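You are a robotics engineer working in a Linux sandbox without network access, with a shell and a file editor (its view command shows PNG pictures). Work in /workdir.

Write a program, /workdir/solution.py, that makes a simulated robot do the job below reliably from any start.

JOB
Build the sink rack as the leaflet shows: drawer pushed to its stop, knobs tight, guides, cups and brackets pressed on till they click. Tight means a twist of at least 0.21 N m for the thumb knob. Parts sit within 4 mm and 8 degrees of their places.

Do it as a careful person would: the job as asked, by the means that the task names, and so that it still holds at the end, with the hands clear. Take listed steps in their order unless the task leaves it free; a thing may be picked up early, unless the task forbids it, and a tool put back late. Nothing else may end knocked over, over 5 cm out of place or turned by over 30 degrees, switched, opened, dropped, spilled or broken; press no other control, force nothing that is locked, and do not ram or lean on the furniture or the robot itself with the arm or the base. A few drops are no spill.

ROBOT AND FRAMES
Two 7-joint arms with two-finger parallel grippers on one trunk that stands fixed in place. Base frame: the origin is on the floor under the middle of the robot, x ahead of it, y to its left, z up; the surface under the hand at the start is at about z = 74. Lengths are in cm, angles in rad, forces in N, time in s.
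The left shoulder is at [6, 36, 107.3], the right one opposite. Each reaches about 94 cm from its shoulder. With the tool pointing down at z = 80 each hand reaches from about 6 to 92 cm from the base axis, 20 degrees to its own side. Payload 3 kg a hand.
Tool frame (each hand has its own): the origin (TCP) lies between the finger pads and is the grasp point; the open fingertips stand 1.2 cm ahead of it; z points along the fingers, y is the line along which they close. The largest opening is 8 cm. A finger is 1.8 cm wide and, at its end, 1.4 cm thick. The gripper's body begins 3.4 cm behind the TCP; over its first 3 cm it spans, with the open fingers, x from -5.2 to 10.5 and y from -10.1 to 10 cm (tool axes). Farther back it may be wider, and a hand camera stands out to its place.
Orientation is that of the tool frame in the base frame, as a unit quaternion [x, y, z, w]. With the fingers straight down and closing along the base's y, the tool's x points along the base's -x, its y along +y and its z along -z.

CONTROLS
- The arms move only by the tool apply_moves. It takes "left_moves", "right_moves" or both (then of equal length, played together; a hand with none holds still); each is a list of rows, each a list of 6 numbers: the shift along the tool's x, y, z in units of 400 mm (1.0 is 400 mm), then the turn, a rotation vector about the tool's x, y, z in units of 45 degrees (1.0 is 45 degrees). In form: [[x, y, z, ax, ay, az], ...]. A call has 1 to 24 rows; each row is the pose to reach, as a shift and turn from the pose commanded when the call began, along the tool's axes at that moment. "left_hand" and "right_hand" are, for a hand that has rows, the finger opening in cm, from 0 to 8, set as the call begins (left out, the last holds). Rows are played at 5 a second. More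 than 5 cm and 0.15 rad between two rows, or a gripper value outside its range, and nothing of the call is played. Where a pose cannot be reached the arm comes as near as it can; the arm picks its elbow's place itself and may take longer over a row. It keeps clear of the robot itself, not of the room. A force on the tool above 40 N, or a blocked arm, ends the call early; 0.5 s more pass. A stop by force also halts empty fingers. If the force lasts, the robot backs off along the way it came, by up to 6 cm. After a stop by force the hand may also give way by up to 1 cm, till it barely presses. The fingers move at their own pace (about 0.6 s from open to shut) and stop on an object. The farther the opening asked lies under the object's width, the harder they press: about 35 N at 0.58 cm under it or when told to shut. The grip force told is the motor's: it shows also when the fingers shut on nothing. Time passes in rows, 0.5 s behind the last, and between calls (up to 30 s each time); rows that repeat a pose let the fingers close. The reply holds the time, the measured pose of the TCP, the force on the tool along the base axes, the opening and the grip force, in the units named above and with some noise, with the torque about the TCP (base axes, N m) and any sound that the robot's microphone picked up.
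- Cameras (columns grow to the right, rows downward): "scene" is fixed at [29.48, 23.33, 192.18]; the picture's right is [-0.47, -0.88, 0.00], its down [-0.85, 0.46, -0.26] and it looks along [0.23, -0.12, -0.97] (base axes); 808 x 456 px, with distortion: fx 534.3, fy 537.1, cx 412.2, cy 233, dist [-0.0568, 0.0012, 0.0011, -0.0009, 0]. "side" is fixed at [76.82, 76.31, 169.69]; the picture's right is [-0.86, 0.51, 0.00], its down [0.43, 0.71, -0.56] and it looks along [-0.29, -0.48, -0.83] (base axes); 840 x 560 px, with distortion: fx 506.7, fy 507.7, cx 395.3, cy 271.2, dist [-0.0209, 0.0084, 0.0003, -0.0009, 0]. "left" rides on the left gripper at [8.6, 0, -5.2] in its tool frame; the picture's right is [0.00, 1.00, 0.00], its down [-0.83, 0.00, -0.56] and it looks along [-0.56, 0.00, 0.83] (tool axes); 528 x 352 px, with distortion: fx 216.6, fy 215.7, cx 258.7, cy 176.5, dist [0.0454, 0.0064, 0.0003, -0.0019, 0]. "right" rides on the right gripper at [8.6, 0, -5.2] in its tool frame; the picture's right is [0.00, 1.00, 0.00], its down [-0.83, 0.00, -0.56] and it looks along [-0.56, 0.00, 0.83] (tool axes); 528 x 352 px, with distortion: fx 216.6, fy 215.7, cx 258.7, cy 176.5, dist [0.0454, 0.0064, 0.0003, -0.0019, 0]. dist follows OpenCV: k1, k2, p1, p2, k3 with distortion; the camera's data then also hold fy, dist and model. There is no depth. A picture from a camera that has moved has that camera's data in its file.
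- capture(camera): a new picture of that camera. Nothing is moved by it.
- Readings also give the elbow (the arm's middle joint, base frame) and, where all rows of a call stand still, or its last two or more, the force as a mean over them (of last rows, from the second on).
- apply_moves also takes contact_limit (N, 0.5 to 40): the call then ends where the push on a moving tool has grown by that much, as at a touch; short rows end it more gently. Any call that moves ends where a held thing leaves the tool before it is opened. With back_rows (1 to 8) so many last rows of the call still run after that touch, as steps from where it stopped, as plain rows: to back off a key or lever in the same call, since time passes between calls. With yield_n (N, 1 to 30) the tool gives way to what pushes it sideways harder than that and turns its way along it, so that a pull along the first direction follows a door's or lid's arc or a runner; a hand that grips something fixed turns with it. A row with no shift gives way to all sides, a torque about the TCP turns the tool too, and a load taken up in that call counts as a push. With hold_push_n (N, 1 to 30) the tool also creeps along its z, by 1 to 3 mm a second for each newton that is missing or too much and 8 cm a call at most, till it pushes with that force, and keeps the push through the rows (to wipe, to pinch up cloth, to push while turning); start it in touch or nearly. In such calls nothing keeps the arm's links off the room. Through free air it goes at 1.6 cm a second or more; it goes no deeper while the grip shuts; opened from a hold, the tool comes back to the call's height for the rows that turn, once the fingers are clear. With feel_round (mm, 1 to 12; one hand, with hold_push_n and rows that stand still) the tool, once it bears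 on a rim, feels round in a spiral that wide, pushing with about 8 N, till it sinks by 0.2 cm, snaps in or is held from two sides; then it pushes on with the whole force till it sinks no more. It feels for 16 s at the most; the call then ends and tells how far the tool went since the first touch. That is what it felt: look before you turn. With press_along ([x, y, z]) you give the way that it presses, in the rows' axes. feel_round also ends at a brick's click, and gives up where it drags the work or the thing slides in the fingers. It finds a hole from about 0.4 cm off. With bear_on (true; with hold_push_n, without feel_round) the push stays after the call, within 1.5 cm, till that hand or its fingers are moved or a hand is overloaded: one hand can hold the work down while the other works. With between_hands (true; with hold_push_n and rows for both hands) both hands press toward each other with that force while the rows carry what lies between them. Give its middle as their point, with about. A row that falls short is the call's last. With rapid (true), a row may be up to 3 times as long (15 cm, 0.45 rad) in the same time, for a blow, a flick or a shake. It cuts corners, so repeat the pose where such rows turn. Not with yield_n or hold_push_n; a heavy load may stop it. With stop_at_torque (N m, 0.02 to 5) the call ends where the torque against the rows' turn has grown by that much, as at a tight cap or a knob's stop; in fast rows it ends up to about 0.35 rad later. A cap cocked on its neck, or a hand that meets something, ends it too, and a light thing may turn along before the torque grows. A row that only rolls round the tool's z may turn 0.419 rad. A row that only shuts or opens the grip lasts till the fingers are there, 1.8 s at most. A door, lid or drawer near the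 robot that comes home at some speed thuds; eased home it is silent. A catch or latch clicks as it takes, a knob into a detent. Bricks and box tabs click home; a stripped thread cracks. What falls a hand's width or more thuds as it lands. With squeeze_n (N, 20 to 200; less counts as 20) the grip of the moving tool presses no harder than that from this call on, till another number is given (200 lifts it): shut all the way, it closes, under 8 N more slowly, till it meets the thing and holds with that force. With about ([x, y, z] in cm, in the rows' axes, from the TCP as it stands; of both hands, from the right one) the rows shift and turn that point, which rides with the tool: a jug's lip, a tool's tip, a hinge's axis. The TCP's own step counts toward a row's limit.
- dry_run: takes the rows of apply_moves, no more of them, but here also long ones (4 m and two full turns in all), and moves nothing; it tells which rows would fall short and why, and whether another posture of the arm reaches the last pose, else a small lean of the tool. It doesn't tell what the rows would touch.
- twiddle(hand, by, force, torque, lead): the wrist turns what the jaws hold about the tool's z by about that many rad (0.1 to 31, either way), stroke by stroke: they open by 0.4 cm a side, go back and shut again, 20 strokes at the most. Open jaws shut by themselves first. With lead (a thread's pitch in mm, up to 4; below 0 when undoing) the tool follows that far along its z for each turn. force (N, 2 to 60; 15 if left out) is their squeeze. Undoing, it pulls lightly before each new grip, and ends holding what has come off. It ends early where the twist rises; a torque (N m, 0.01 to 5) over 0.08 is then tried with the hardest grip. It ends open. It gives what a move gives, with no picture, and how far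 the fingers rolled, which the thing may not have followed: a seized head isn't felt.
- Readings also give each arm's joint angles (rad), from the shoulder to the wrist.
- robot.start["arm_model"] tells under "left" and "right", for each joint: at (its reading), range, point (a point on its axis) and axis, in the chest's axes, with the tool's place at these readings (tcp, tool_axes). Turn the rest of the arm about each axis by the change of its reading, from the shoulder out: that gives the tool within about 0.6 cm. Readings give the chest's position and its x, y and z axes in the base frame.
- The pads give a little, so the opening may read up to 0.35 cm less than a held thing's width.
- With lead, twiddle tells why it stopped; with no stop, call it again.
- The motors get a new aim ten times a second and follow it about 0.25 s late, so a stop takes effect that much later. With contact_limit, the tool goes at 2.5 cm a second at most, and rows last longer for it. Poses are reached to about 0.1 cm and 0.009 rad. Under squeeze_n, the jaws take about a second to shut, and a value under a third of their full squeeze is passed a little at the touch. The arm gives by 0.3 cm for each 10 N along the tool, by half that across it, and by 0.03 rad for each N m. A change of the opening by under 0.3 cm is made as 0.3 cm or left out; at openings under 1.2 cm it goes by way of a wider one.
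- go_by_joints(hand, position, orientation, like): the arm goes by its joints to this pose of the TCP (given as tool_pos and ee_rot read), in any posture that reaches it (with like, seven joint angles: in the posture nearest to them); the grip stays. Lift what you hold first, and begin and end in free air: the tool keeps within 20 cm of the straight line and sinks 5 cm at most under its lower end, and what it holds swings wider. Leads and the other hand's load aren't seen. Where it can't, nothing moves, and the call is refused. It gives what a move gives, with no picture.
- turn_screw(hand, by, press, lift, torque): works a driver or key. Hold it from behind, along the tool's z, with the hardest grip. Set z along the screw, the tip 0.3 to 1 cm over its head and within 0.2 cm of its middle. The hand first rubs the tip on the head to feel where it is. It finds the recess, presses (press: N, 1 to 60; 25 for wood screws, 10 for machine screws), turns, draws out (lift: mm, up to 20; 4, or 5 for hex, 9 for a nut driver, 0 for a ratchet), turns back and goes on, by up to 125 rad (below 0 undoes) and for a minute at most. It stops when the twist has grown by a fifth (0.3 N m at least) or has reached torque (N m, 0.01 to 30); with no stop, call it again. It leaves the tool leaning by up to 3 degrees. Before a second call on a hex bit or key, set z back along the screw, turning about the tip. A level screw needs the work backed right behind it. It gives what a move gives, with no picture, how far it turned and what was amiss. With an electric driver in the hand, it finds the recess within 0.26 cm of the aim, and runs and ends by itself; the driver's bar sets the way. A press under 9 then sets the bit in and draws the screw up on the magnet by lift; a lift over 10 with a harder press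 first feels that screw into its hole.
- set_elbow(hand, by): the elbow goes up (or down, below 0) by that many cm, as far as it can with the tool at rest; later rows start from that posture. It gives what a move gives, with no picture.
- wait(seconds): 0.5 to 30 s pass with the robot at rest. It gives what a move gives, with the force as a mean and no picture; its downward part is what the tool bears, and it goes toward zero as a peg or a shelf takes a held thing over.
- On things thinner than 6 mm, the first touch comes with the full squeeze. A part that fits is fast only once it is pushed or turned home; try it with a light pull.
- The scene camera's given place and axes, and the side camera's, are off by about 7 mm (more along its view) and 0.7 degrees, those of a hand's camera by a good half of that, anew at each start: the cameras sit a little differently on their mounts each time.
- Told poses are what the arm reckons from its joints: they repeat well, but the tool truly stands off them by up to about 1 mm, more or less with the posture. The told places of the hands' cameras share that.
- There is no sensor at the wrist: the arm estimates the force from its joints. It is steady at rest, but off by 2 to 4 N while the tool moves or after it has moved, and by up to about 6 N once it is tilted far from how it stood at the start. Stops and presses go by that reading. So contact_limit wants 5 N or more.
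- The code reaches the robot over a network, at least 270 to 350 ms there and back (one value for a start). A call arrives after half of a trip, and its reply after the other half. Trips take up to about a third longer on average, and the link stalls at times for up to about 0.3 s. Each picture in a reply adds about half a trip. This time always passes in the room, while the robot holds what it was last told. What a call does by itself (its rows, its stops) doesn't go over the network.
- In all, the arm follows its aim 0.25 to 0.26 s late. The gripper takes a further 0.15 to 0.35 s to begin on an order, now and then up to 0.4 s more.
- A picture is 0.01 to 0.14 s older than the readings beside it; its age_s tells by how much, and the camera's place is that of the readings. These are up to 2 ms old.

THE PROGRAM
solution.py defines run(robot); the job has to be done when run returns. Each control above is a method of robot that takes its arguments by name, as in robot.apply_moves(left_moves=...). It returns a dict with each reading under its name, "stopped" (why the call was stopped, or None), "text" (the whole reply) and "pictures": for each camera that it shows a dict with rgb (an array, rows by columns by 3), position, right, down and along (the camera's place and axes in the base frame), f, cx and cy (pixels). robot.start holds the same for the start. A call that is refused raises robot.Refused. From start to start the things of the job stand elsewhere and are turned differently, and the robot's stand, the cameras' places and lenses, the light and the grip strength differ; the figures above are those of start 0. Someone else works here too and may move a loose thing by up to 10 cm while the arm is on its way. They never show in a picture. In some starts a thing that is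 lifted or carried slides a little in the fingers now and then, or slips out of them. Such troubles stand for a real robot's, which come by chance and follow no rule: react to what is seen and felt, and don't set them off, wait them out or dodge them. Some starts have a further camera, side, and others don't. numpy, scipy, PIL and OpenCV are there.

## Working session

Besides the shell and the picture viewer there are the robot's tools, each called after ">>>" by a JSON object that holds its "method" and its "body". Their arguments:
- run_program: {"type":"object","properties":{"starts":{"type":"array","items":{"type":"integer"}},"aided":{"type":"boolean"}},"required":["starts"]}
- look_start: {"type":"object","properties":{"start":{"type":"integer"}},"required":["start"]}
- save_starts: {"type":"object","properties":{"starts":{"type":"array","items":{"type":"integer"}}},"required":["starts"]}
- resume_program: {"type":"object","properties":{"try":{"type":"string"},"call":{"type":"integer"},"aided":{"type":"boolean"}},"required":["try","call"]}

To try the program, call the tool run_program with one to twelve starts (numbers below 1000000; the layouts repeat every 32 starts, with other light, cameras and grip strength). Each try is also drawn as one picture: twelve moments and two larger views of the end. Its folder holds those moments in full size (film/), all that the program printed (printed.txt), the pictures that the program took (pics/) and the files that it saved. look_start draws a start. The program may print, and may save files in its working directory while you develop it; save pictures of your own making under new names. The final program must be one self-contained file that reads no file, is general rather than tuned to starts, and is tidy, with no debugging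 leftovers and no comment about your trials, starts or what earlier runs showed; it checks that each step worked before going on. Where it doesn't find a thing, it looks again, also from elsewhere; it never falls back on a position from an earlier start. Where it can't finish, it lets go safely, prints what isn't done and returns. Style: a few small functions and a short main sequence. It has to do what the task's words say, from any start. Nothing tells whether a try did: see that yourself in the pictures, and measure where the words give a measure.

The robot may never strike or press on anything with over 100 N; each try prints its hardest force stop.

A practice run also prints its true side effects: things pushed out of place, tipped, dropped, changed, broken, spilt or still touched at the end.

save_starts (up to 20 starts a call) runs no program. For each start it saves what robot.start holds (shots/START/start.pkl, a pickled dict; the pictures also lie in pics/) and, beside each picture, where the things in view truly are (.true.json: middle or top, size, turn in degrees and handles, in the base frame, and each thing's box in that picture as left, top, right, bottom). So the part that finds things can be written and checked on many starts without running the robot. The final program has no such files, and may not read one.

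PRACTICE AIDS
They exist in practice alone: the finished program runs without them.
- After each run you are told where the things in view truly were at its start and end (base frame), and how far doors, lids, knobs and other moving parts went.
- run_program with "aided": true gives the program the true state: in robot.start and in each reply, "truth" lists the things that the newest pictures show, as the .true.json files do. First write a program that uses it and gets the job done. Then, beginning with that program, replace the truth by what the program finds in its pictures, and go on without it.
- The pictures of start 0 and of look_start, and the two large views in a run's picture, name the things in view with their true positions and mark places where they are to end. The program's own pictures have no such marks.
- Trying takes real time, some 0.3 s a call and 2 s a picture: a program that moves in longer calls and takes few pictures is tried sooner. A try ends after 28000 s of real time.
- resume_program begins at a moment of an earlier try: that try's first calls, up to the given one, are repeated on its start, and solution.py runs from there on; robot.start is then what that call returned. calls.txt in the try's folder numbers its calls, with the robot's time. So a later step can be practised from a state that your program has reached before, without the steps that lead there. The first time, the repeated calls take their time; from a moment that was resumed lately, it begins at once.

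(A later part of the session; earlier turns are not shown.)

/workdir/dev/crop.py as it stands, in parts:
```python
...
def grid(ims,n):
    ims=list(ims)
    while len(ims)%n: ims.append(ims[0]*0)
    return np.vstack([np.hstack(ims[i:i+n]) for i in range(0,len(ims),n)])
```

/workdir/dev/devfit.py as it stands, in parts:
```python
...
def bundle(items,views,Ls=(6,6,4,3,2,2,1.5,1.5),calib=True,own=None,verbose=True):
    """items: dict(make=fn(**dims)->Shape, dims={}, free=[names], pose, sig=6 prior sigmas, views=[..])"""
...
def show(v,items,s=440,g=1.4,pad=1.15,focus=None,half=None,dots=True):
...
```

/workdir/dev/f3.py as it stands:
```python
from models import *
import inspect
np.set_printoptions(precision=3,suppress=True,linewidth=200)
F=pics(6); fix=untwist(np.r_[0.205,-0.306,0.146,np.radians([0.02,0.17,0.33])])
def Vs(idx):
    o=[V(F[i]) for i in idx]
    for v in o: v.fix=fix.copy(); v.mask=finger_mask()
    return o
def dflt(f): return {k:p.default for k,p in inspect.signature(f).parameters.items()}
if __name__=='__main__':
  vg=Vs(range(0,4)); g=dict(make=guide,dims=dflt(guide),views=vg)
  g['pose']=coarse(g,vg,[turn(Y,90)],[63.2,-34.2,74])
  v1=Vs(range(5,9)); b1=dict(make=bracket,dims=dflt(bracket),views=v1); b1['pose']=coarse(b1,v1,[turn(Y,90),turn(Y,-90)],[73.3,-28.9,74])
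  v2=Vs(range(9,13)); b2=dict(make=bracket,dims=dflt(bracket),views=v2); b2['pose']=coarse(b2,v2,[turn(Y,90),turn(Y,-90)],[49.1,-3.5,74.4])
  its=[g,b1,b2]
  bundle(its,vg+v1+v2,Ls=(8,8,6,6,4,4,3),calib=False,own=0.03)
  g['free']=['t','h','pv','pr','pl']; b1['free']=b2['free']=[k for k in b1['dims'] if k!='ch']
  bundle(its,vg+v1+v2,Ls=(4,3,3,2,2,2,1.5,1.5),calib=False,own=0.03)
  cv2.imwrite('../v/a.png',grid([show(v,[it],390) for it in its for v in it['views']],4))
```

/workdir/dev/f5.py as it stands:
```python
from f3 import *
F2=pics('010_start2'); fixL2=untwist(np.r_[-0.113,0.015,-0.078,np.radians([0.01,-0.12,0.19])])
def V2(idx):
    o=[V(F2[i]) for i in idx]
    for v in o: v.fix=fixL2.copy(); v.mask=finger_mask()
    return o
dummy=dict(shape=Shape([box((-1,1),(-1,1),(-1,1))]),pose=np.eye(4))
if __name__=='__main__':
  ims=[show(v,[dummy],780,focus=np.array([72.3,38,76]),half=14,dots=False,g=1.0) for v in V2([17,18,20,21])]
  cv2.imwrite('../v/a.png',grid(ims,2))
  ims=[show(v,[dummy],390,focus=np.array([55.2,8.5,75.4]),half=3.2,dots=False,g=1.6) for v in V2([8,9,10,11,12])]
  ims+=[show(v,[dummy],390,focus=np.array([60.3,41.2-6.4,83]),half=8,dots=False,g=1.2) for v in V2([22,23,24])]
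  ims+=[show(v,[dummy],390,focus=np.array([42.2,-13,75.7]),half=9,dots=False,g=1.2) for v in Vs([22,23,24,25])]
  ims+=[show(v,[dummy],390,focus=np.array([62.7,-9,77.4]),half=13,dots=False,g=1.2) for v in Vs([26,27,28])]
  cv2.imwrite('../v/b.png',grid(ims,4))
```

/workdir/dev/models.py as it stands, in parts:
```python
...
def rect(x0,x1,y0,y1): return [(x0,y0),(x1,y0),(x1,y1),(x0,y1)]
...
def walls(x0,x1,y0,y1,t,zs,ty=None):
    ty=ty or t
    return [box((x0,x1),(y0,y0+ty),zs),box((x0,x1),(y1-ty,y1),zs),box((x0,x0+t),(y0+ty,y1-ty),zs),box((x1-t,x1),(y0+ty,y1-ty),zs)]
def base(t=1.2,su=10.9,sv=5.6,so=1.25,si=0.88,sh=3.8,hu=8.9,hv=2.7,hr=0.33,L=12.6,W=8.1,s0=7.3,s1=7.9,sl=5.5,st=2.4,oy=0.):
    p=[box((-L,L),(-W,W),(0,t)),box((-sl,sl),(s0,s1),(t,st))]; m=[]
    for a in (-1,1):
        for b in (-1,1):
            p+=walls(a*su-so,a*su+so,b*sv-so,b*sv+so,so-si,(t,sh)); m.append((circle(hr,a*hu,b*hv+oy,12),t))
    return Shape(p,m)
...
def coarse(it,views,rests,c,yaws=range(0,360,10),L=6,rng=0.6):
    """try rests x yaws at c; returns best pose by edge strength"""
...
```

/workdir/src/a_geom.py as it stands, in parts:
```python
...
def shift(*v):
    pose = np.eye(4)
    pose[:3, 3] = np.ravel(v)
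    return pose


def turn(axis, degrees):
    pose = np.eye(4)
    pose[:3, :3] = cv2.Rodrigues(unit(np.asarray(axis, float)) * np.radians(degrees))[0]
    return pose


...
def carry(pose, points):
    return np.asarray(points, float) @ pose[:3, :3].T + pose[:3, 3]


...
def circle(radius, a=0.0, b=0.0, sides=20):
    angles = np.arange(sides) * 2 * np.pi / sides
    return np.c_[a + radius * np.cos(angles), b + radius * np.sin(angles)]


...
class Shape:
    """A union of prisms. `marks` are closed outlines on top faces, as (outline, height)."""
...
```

View /workdir/v/a.png

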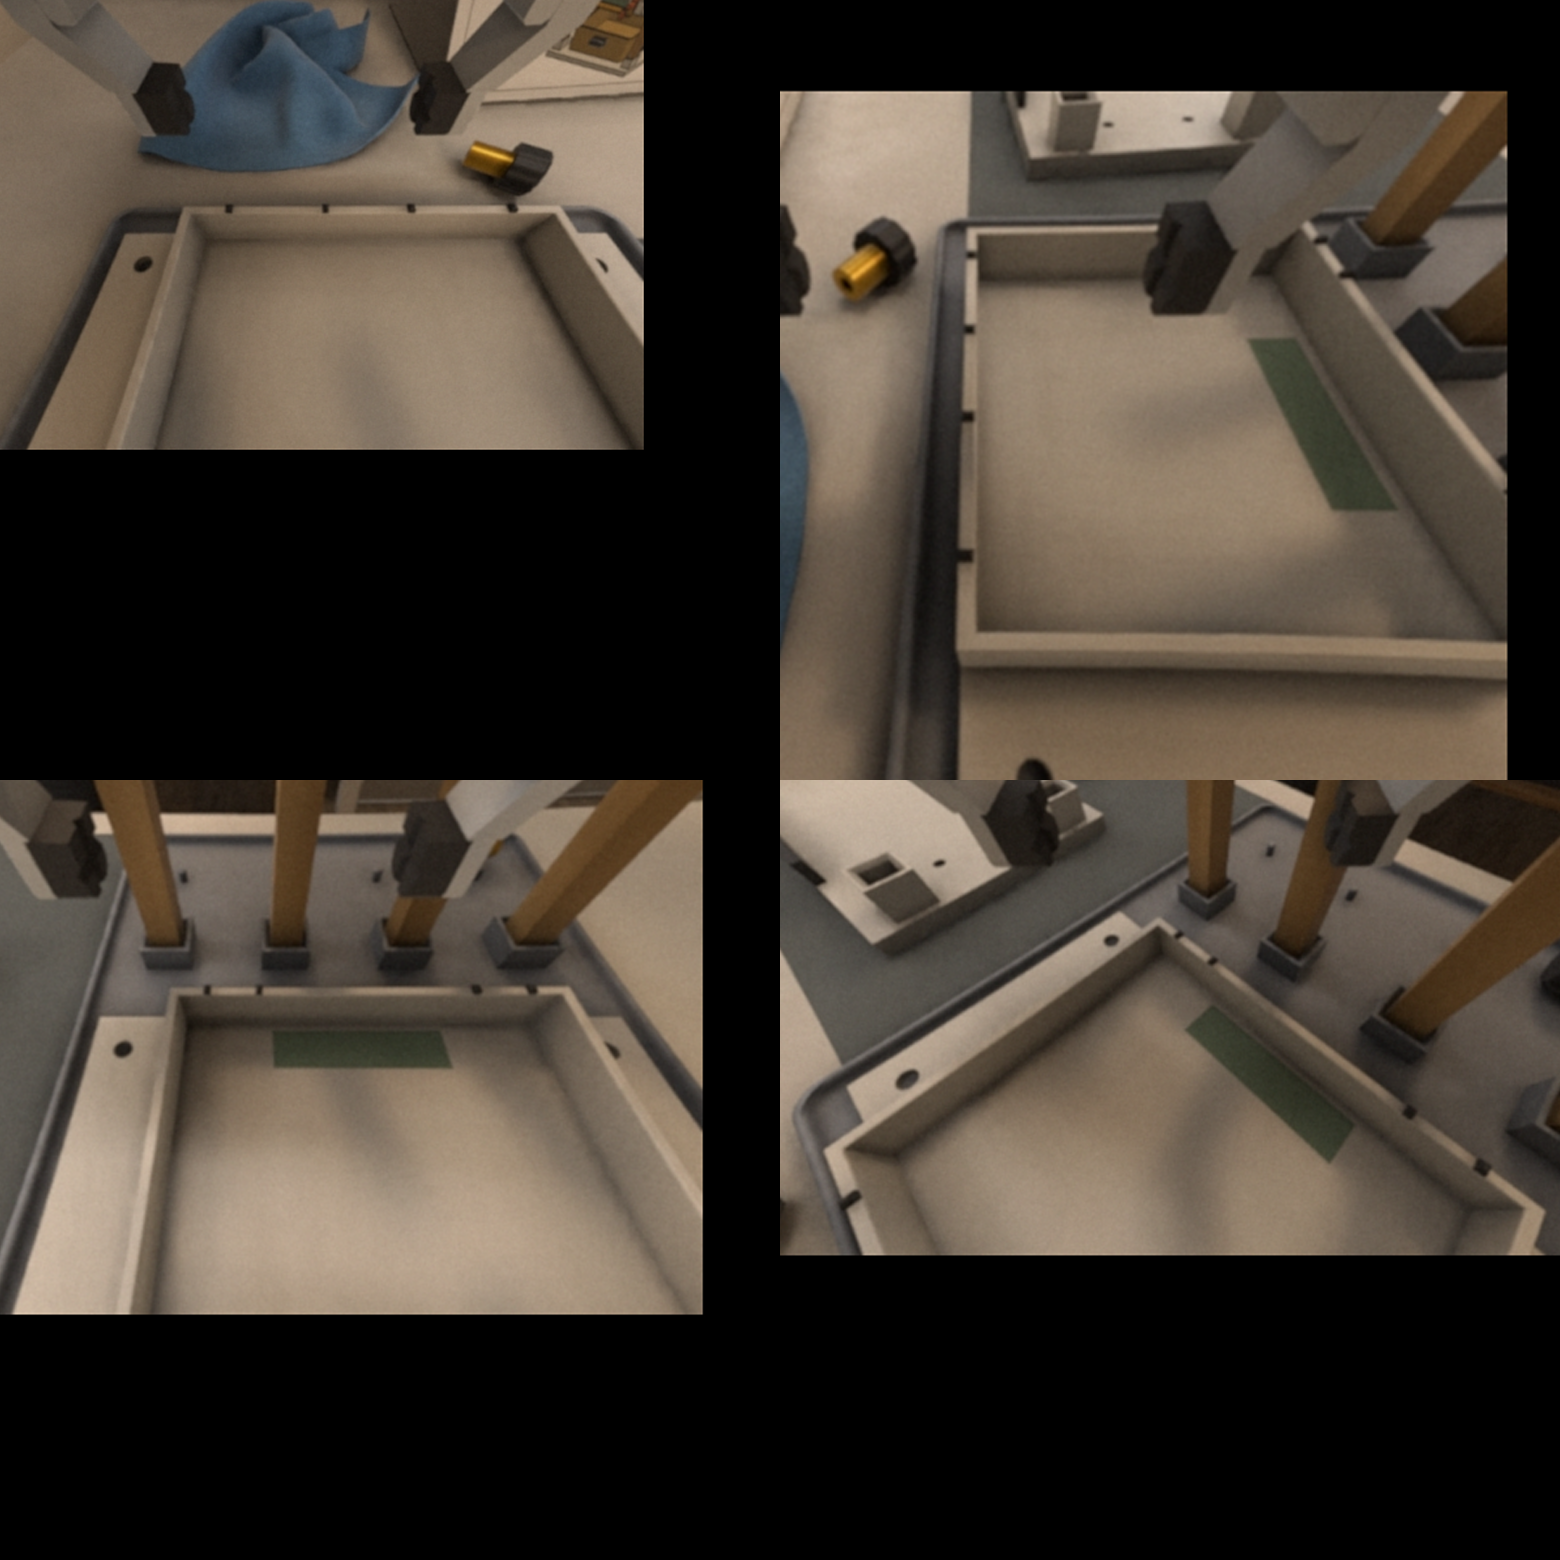

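View /workdir/v/b.png

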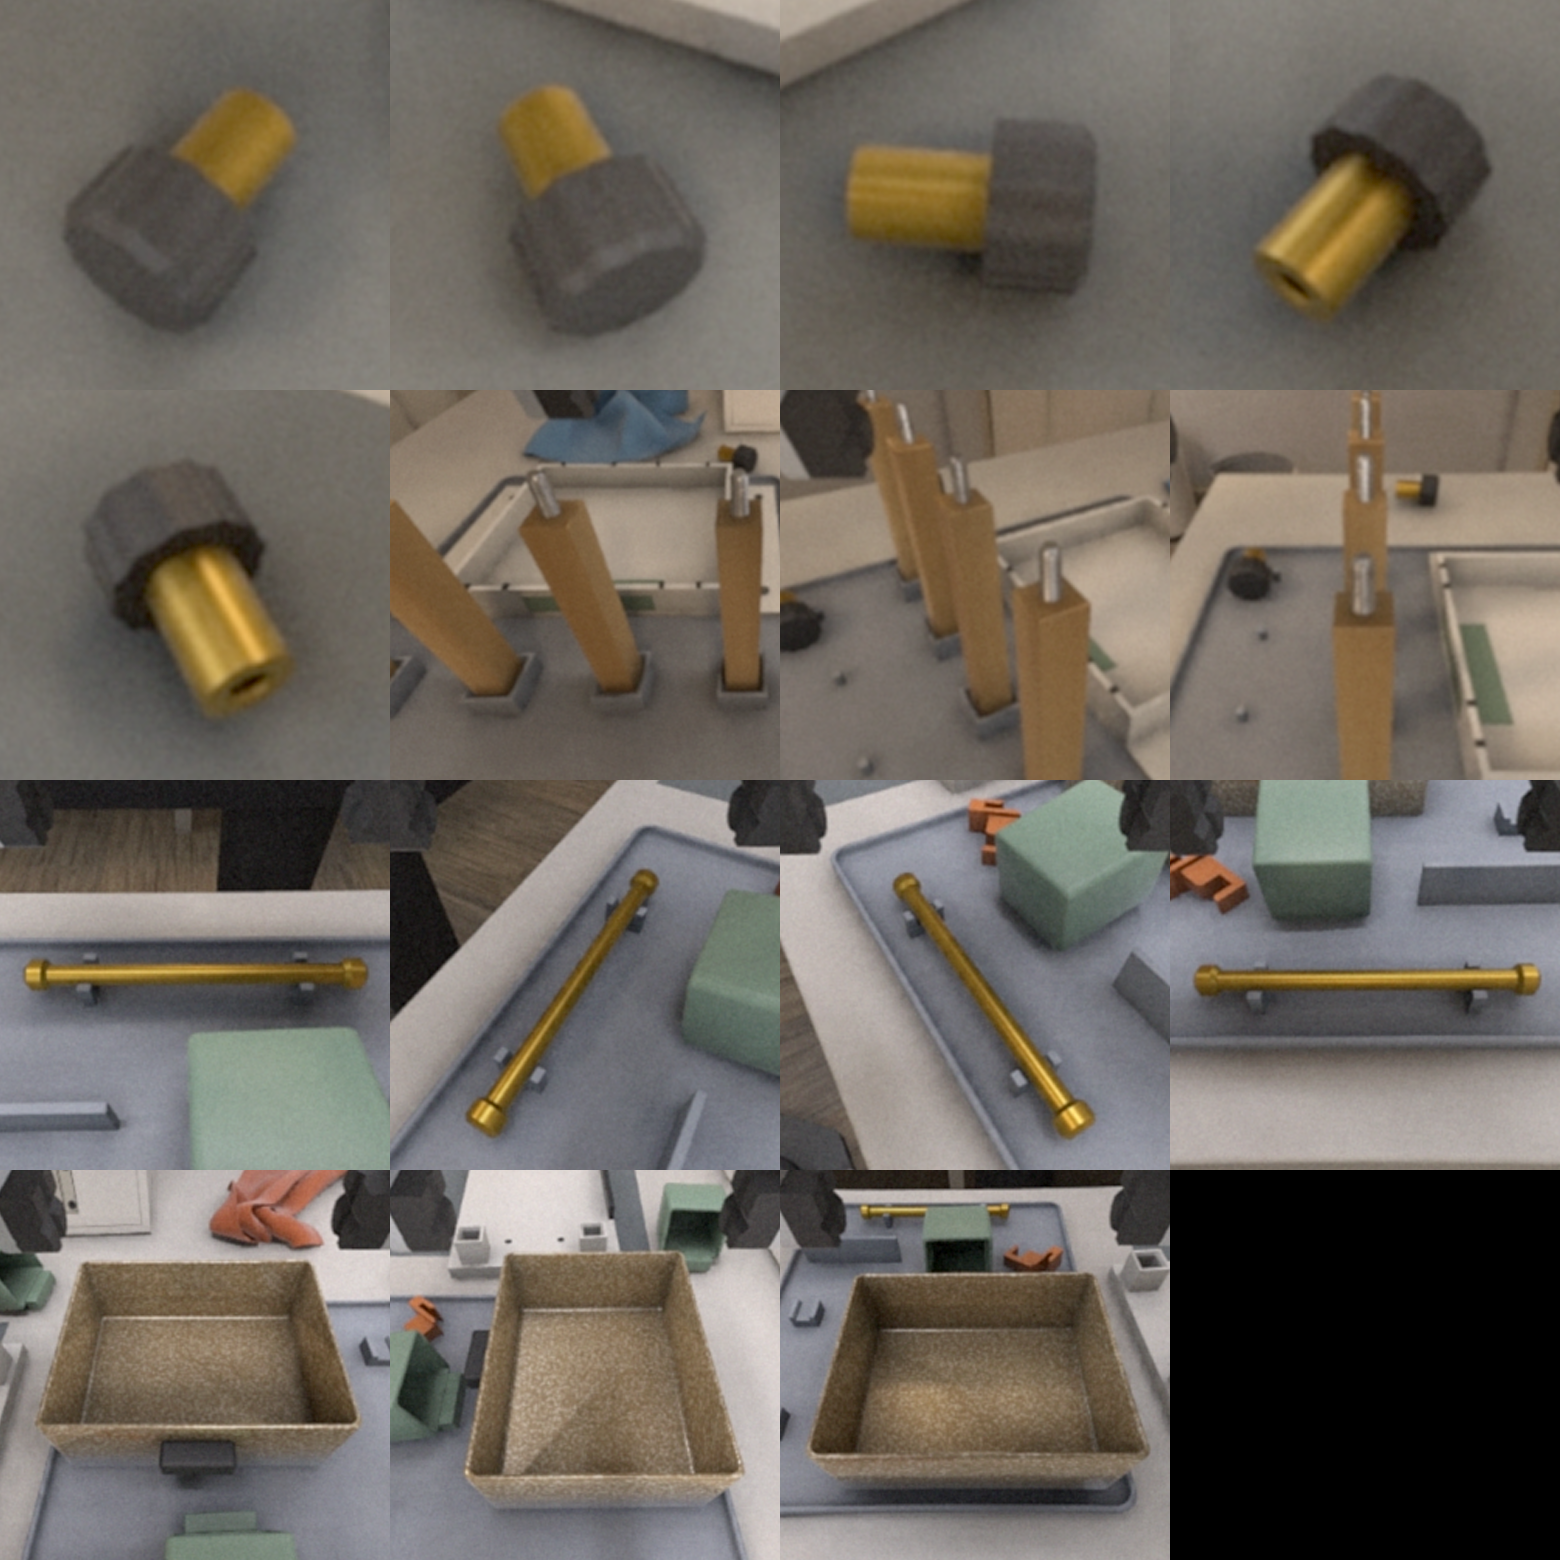

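```bash
cd /workdir/dev; cat >> models.py <<'E'
def shelf(L=12.5,W=7.3,t=0.5,H=3.2,wl=9.0,wt=0.4,ww=7.3,hu=10.9,hv=5.7,hr=0.45,b0=5.2,b1=7.5,c0=1.5,c1=5.9,tw=0.15,lu=4.0,l0=4.6,l1=6.6):
    p=[box((-L,L),(-W,W),(0,t))]+walls(-wl,wl,-ww,ww,wt,(t,H)); m=[(rect(-lu,lu,-l1,-l0),t)]
    for a in (-1,1):
        for b in (-1,1): m.append((circle(hr,a*hu,b*hv,12),t))
        for u in (b0,b1): m.append((rect(a*u-tw,a*u+tw,-ww,-ww+wt),H))
        for u in (c0,c1): m.append((rect(a*u-tw,a*u+tw,ww-wt,ww),H))
    return Shape(p,m,pitch=0.2)
def post(w=0.8,h=12.4,H=14.1,r=0.3):
    return Shape([box((-w,w),(-w,w),(0,h)),rod(r,h,H)],pitch=0.2)
def knob(R=1.4,r=0.75,h=2.2,H=3.8):
    return Shape([rod(r,0,h),rod(R,h,H)],pitch=0.15)
def bar(L=7.7,r=0.5,R=0.75,c=6.7):
    return Shape([rod(r,-c,c,axis=0),rod(R,-L,-c,axis=0),rod(R,c,L,axis=0)],pitch=0.2)
def drawer(L=8.25,W=6.5,H=6.0,t=0.25,hw=2.2,hd=1.6,h0=3.0,h1=4.4,f=0.3):
    return Shape(walls(-L,L,-W,W,t,(0,H))+[box((-L+t,L-t),(-W+t,W-t),(0,f)),box((-hw,hw),(-W-hd,-W),(h0,h1))],pitch=0.25)
E
cat > f6.py <<'E'
from f5 import *
vs=V2(range(17,22)); s=dict(make=shelf,dims=dflt(shelf),views=vs,pose=shift(72.3,38,74.4)@turn(Z,-90),sig=[.1,.1,.02,.001,.001,.02],mw=5)
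vp=V2(range(20,25)); ps=[dict(make=post,dims=dflt(post),views=vp,pose=shift(60.3,38+y,74.4)@turn(Z,-90),sig=[.1,.1,.02,.01,.01,.02]) for y in (-9.6,-3.2,3.2,9.6)]
for p in ps: p['occ']=[(post(),q['pose']) for q in ps if q is not p]+[(Shape([box((-1.2,1.2),(-1.2,1.2),(0,2.2))]),p['pose'])]
vk=V2(range(8,13)); k=dict(make=knob,dims=dflt(knob),views=vk); k['pose']=coarse(k,vk,[turn(X,90)],[55.2,8.5,74])
s['free']=['t','wl','wt','hu','hv','hr','b0','b1','c0','c1','lu','l0','l1']
bundle([s],vs,Ls=(10,10,8,8,6,6,4,4,3,3,2,2,1.5,1.5),calib=False,own=0.03)
s['free']+=['L','W','ww','H']; bundle([s],vs,Ls=(3,2,2,1.5,1.5),calib=False,own=0.03)
for p in ps: p['free']=['w','h','H','r']
bundle(ps,vp,Ls=(6,6,4,4,3,3,2,2),calib=False,own=0.03)
bundle([k],vk,Ls=(6,6,4),calib=False); k['free']=['R','r','h','H']; bundle([k],vk,Ls=(4,3,3,2,2),calib=False,own=0.03)
vr=Vs(range(22,26)); r=dict(make=bar,dims=dflt(bar),views=vr,pose=shift(42.2,-13,75.7)@turn(Z,-90),free=['L','r','R','c']); bundle([r],vr,Ls=(6,6,4,4,3,2,2),calib=False,own=0.03)
vd=Vs([26,27,28,17,18,19,20]); d=dict(make=drawer,dims=dflt(drawer),views=vd,pose=shift(63.5,-9,74.4)@turn(Z,-90),sig=[.3,.3,.02,.001,.001,.02],free=['L','W','H','t','hw','hd','h0','h1']); bundle([d],vd,Ls=(8,8,6,6,4,4,3,2,2),calib=False,own=0.03)
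cv2.imwrite('../v/a.png',grid([show(vs[1],[s],520,pad=.8),show(vs[3],[s],520,pad=.8),show(vp[3],ps,520,pad=1.2),show(vk[2],[k],520),show(vr[1],[r],520),show(vd[0],[d],520)],3))
E
python f6.py
```

```text
[np.float64(43.0), np.float64(40.2), np.float64(30.0), np.float64(28.2), np.float64(24.1), np.float64(23.7)]
rms 0.211
left [-0.113  0.015 -0.078] [ 0.01 -0.12  0.19]
shelf [72.31 38.06 74.16] [-90.    -0.04   0.13] {'L': 12.5, 'W': 7.3, 't': 0.688, 'H': 3.2, 'wl': 8.725, 'wt': 0.121, 'ww': 7.3, 'hu': 10.997, 'hv': 5.498, 'hr': 0.422, 'b0': 4.981, 'b1': 7.256, 'c0': 1.842, 'c1': 6.122, 'tw': 0.15, 'lu': 3.993, 'l0': 4.559, 'l1': 6.527}
rms 0.181
left [-0.113  0.015 -0.078] [ 0.01 -0.12  0.19]
shelf [72.31 38.07 74.38] [-90.     0.06   0.03] {'L': 12.47, 'W': 7.282, 't': 0.408, 'H': 2.813, 'wl': 8.572, 'wt': 0.004, 'ww': 7.272, 'hu': 10.968, 'hv': 5.486, 'hr': 0.426, 'b0': 5.003, 'b1': 7.287, 'c0': 1.949, 'c1': 6.14, 'tw': 0.15, 'lu': 3.984, 'l0': 4.518, 'l1': 6.477}
rms 0.256
left [-0.113  0.015 -0.078] [ 0.01 -0.12  0.19]
post [60.32 28.47 74.4 ] [-89.93   0.04   0.11] {'w': 0.795, 'h': 12.339, 'H': 13.986, 'r': 0.166}
post [60.32 34.87 74.4 ] [-89.65   0.17   0.09] {'w': 0.795, 'h': 12.339, 'H': 13.986, 'r': 0.166}
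post [60.31 41.27 74.41] [-89.5    0.18   0.1 ] {'w': 0.795, 'h': 12.339, 'H': 13.986, 'r': 0.166}
post [60.31 47.66 74.38] [-90.32   0.19  -0.  ] {'w': 0.795, 'h': 12.339, 'H': 13.986, 'r': 0.166}
rms 0.616
left [-0.113  0.015 -0.078] [ 0.01 -0.12  0.19]
knob [56.36 10.11 75.29] [-36.31  -5.69  91.28] {'R': 1.4, 'r': 0.75, 'h': 2.2, 'H': 3.8}
rms 0.303
left [-0.113  0.015 -0.078] [ 0.01 -0.12  0.19]
knob [56.31 10.11 75.23] [-35.36  -5.82  90.02] {'R': 1.402, 'r': 0.799, 'h': 2.2, 'H': 3.727}
rms 0.386
right [ 0.205 -0.306  0.146] [0.02 0.17 0.33]
bar [ 42.07 -13.06  75.58] [-89.66   0.07 119.24] {'L': 7.608, 'r': 0.429, 'R': 0.675, 'c': 6.811}
rms 0.369
right [ 0.205 -0.306  0.146] [0.02 0.17 0.33]
drawer [63.38 -9.04 74.37] [-89.89  -0.14   0.02] {'L': 8.05, 'W': 6.299, 'H': 5.918, 't': 0.02, 'hw': 1.94, 'hd': 1.739, 'h0': 3.472, 'h1': 4.662, 'f': 0.3}
```

View /workdir/v/a.png

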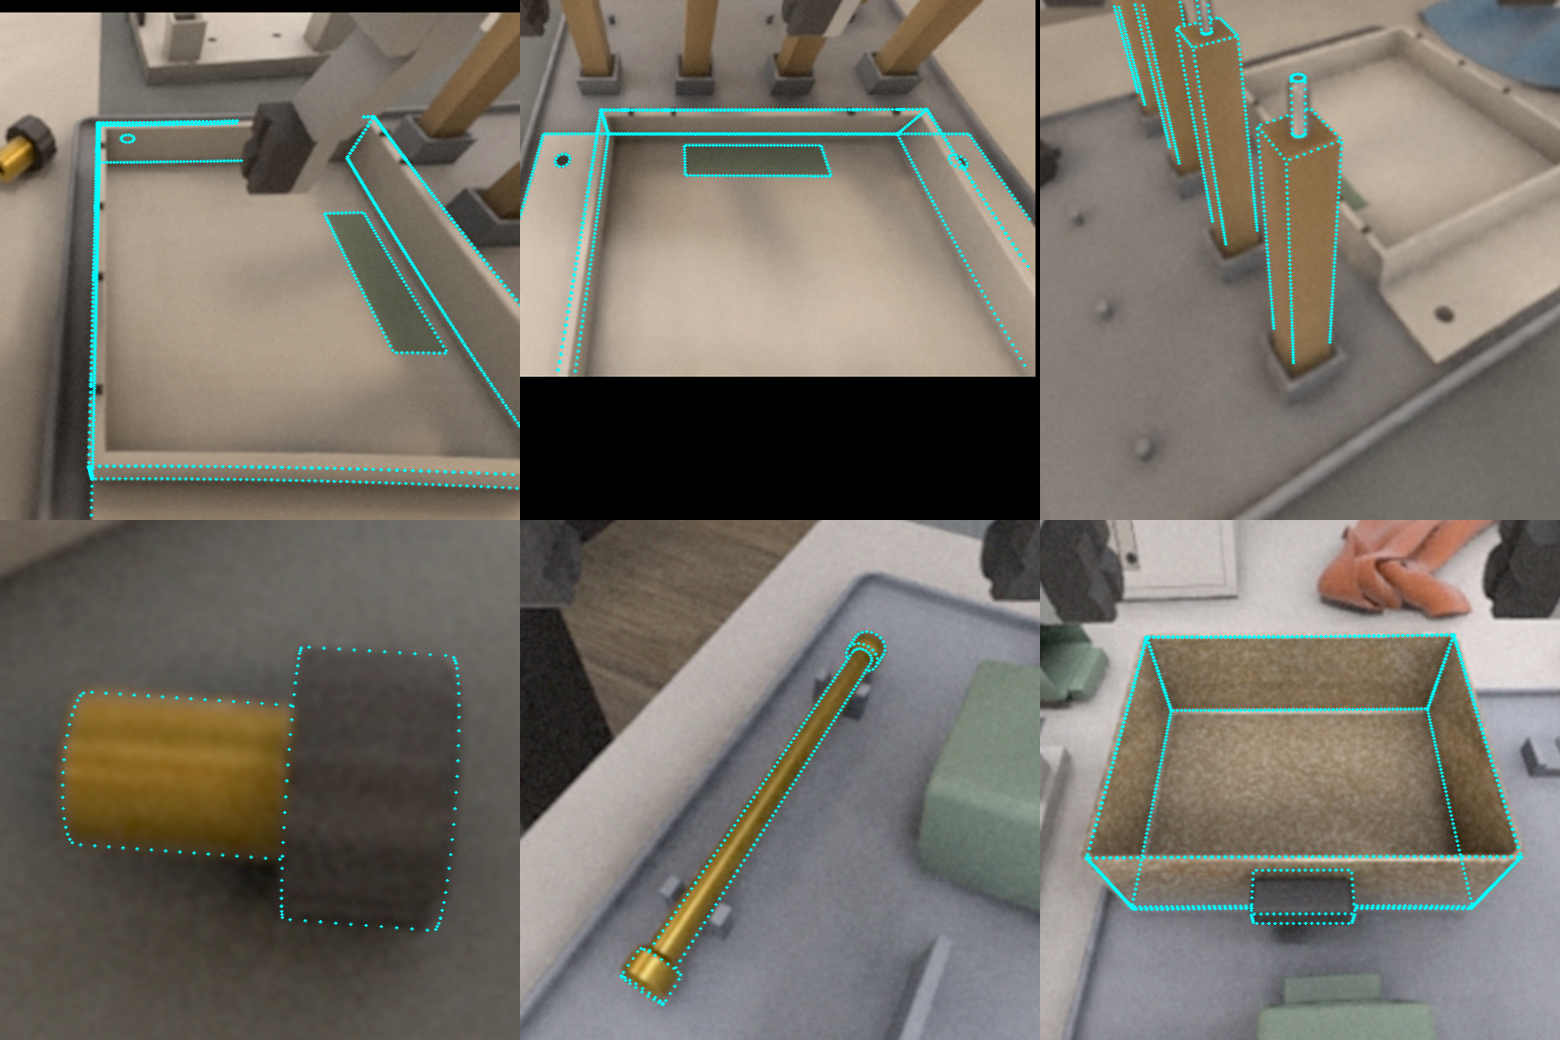

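```bash
cd /workdir/dev; python - <<'E'
import re
s=open('models.py').read()
s=s.replace("oy=0.):","oy=0.,sy=0.):").replace("b*sv-so,b*sv+so","b*sv-so+sy,b*sv+so+sy")
open('models.py','w').write(s)
E
cat > f6.py <<'E'
from f5 import *
vs=V2(range(17,22))+V2([22,23,24]); s=dict(make=shelf,dims={**dflt(shelf),**dict(t=0.4,H=3.2,wl=8.7,hu=11,hv=5.5,b0=5.1,b1=7.3,c0=1.6,c1=6.0,l0=4.5,l1=6.5)},views=vs,pose=shift(72.31,38.07,74.4)@turn(Z,-90),sig=[.02,.02,.01,.001,.001,.002],mw=5)
s['occ']=[(post(),shift(60.3,38.07+y,74.4)) for y in (-9.6,-3.2,3.2,9.6)]
cv2.imwrite('../v/b.png',grid([show(vs[i],[s],780,pad=.8,g=1.1) for i in (0,1,3,4)],2))
s['free']=['t','wl','H','hu','hv','hr','b0','b1','c0','c1','lu','l0','l1']
bundle([s],vs,Ls=(2,2,2,1.5,1.5,1.5),calib=False,own=0.03)
s['free']+=['wt','ww'];bundle([s],vs,Ls=(1.5,1.5,1,1),calib=False,own=0.03)
cv2.imwrite('../v/a.png',grid([show(vs[i],[s],780,pad=.8,g=1.1) for i in (0,1,3,4)],2))
vb=V2((13,14,15,16,9,10,11))
d=dict(t=1.2,su=11,sv=5.5,so=1.2,si=0.9,sh=3.8,hu=8.9,hv=2.6,hr=0.33,L=12.6,W=8.1,s0=7.55,s1=8.1,sl=6,st=2.7,oy=-0.1,sy=-0.1)
b=dict(make=base,dims=d,pose=shift(68.9,5.5,74)@turn(Z,-85),views=vb,sig=[.05,.05,.01,.001,.001,.01],mw=5)
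bundle([b],vb,Ls=(4,3,2),calib=False,own=0.03)
b['free']=['su','sv','sy','oy','hu','hv','s0','st','sl','W']; bundle([b],vb,Ls=(4,3,3,2,2),calib=False,own=0.03)
b['free']+=['so','si','sh','t']; bundle([b],vb,Ls=(1.5,1.5,1),calib=False,own=0.03)
cv2.imwrite('../v/c.png',grid([show(v,[b],780,focus=carry(b['pose'],[-9,0,2]),half=9,g=1) for v in (vb[0],vb[2])],2))
E
python f6.py
```

```text
Traceback (most recent call last):
  File "/workdir/dev/f6.py", line 4, in <module>
    cv2.imwrite('../v/b.png',grid([show(vs[i],[s],780,pad=.8,g=1.1) for i in (0,1,3,4)],2))
                                   ~~~~^^^^^^^^^^^^^^^^^^^^^^^^^^^^
  File "/workdir/dev/devfit.py", line 101, in show
    it=items[0]; c=focus if focus is not None else carry(it['pose'],it['shape'].middle)
                                                                    ~~^^^^^^^^^
KeyError: 'shape'
```

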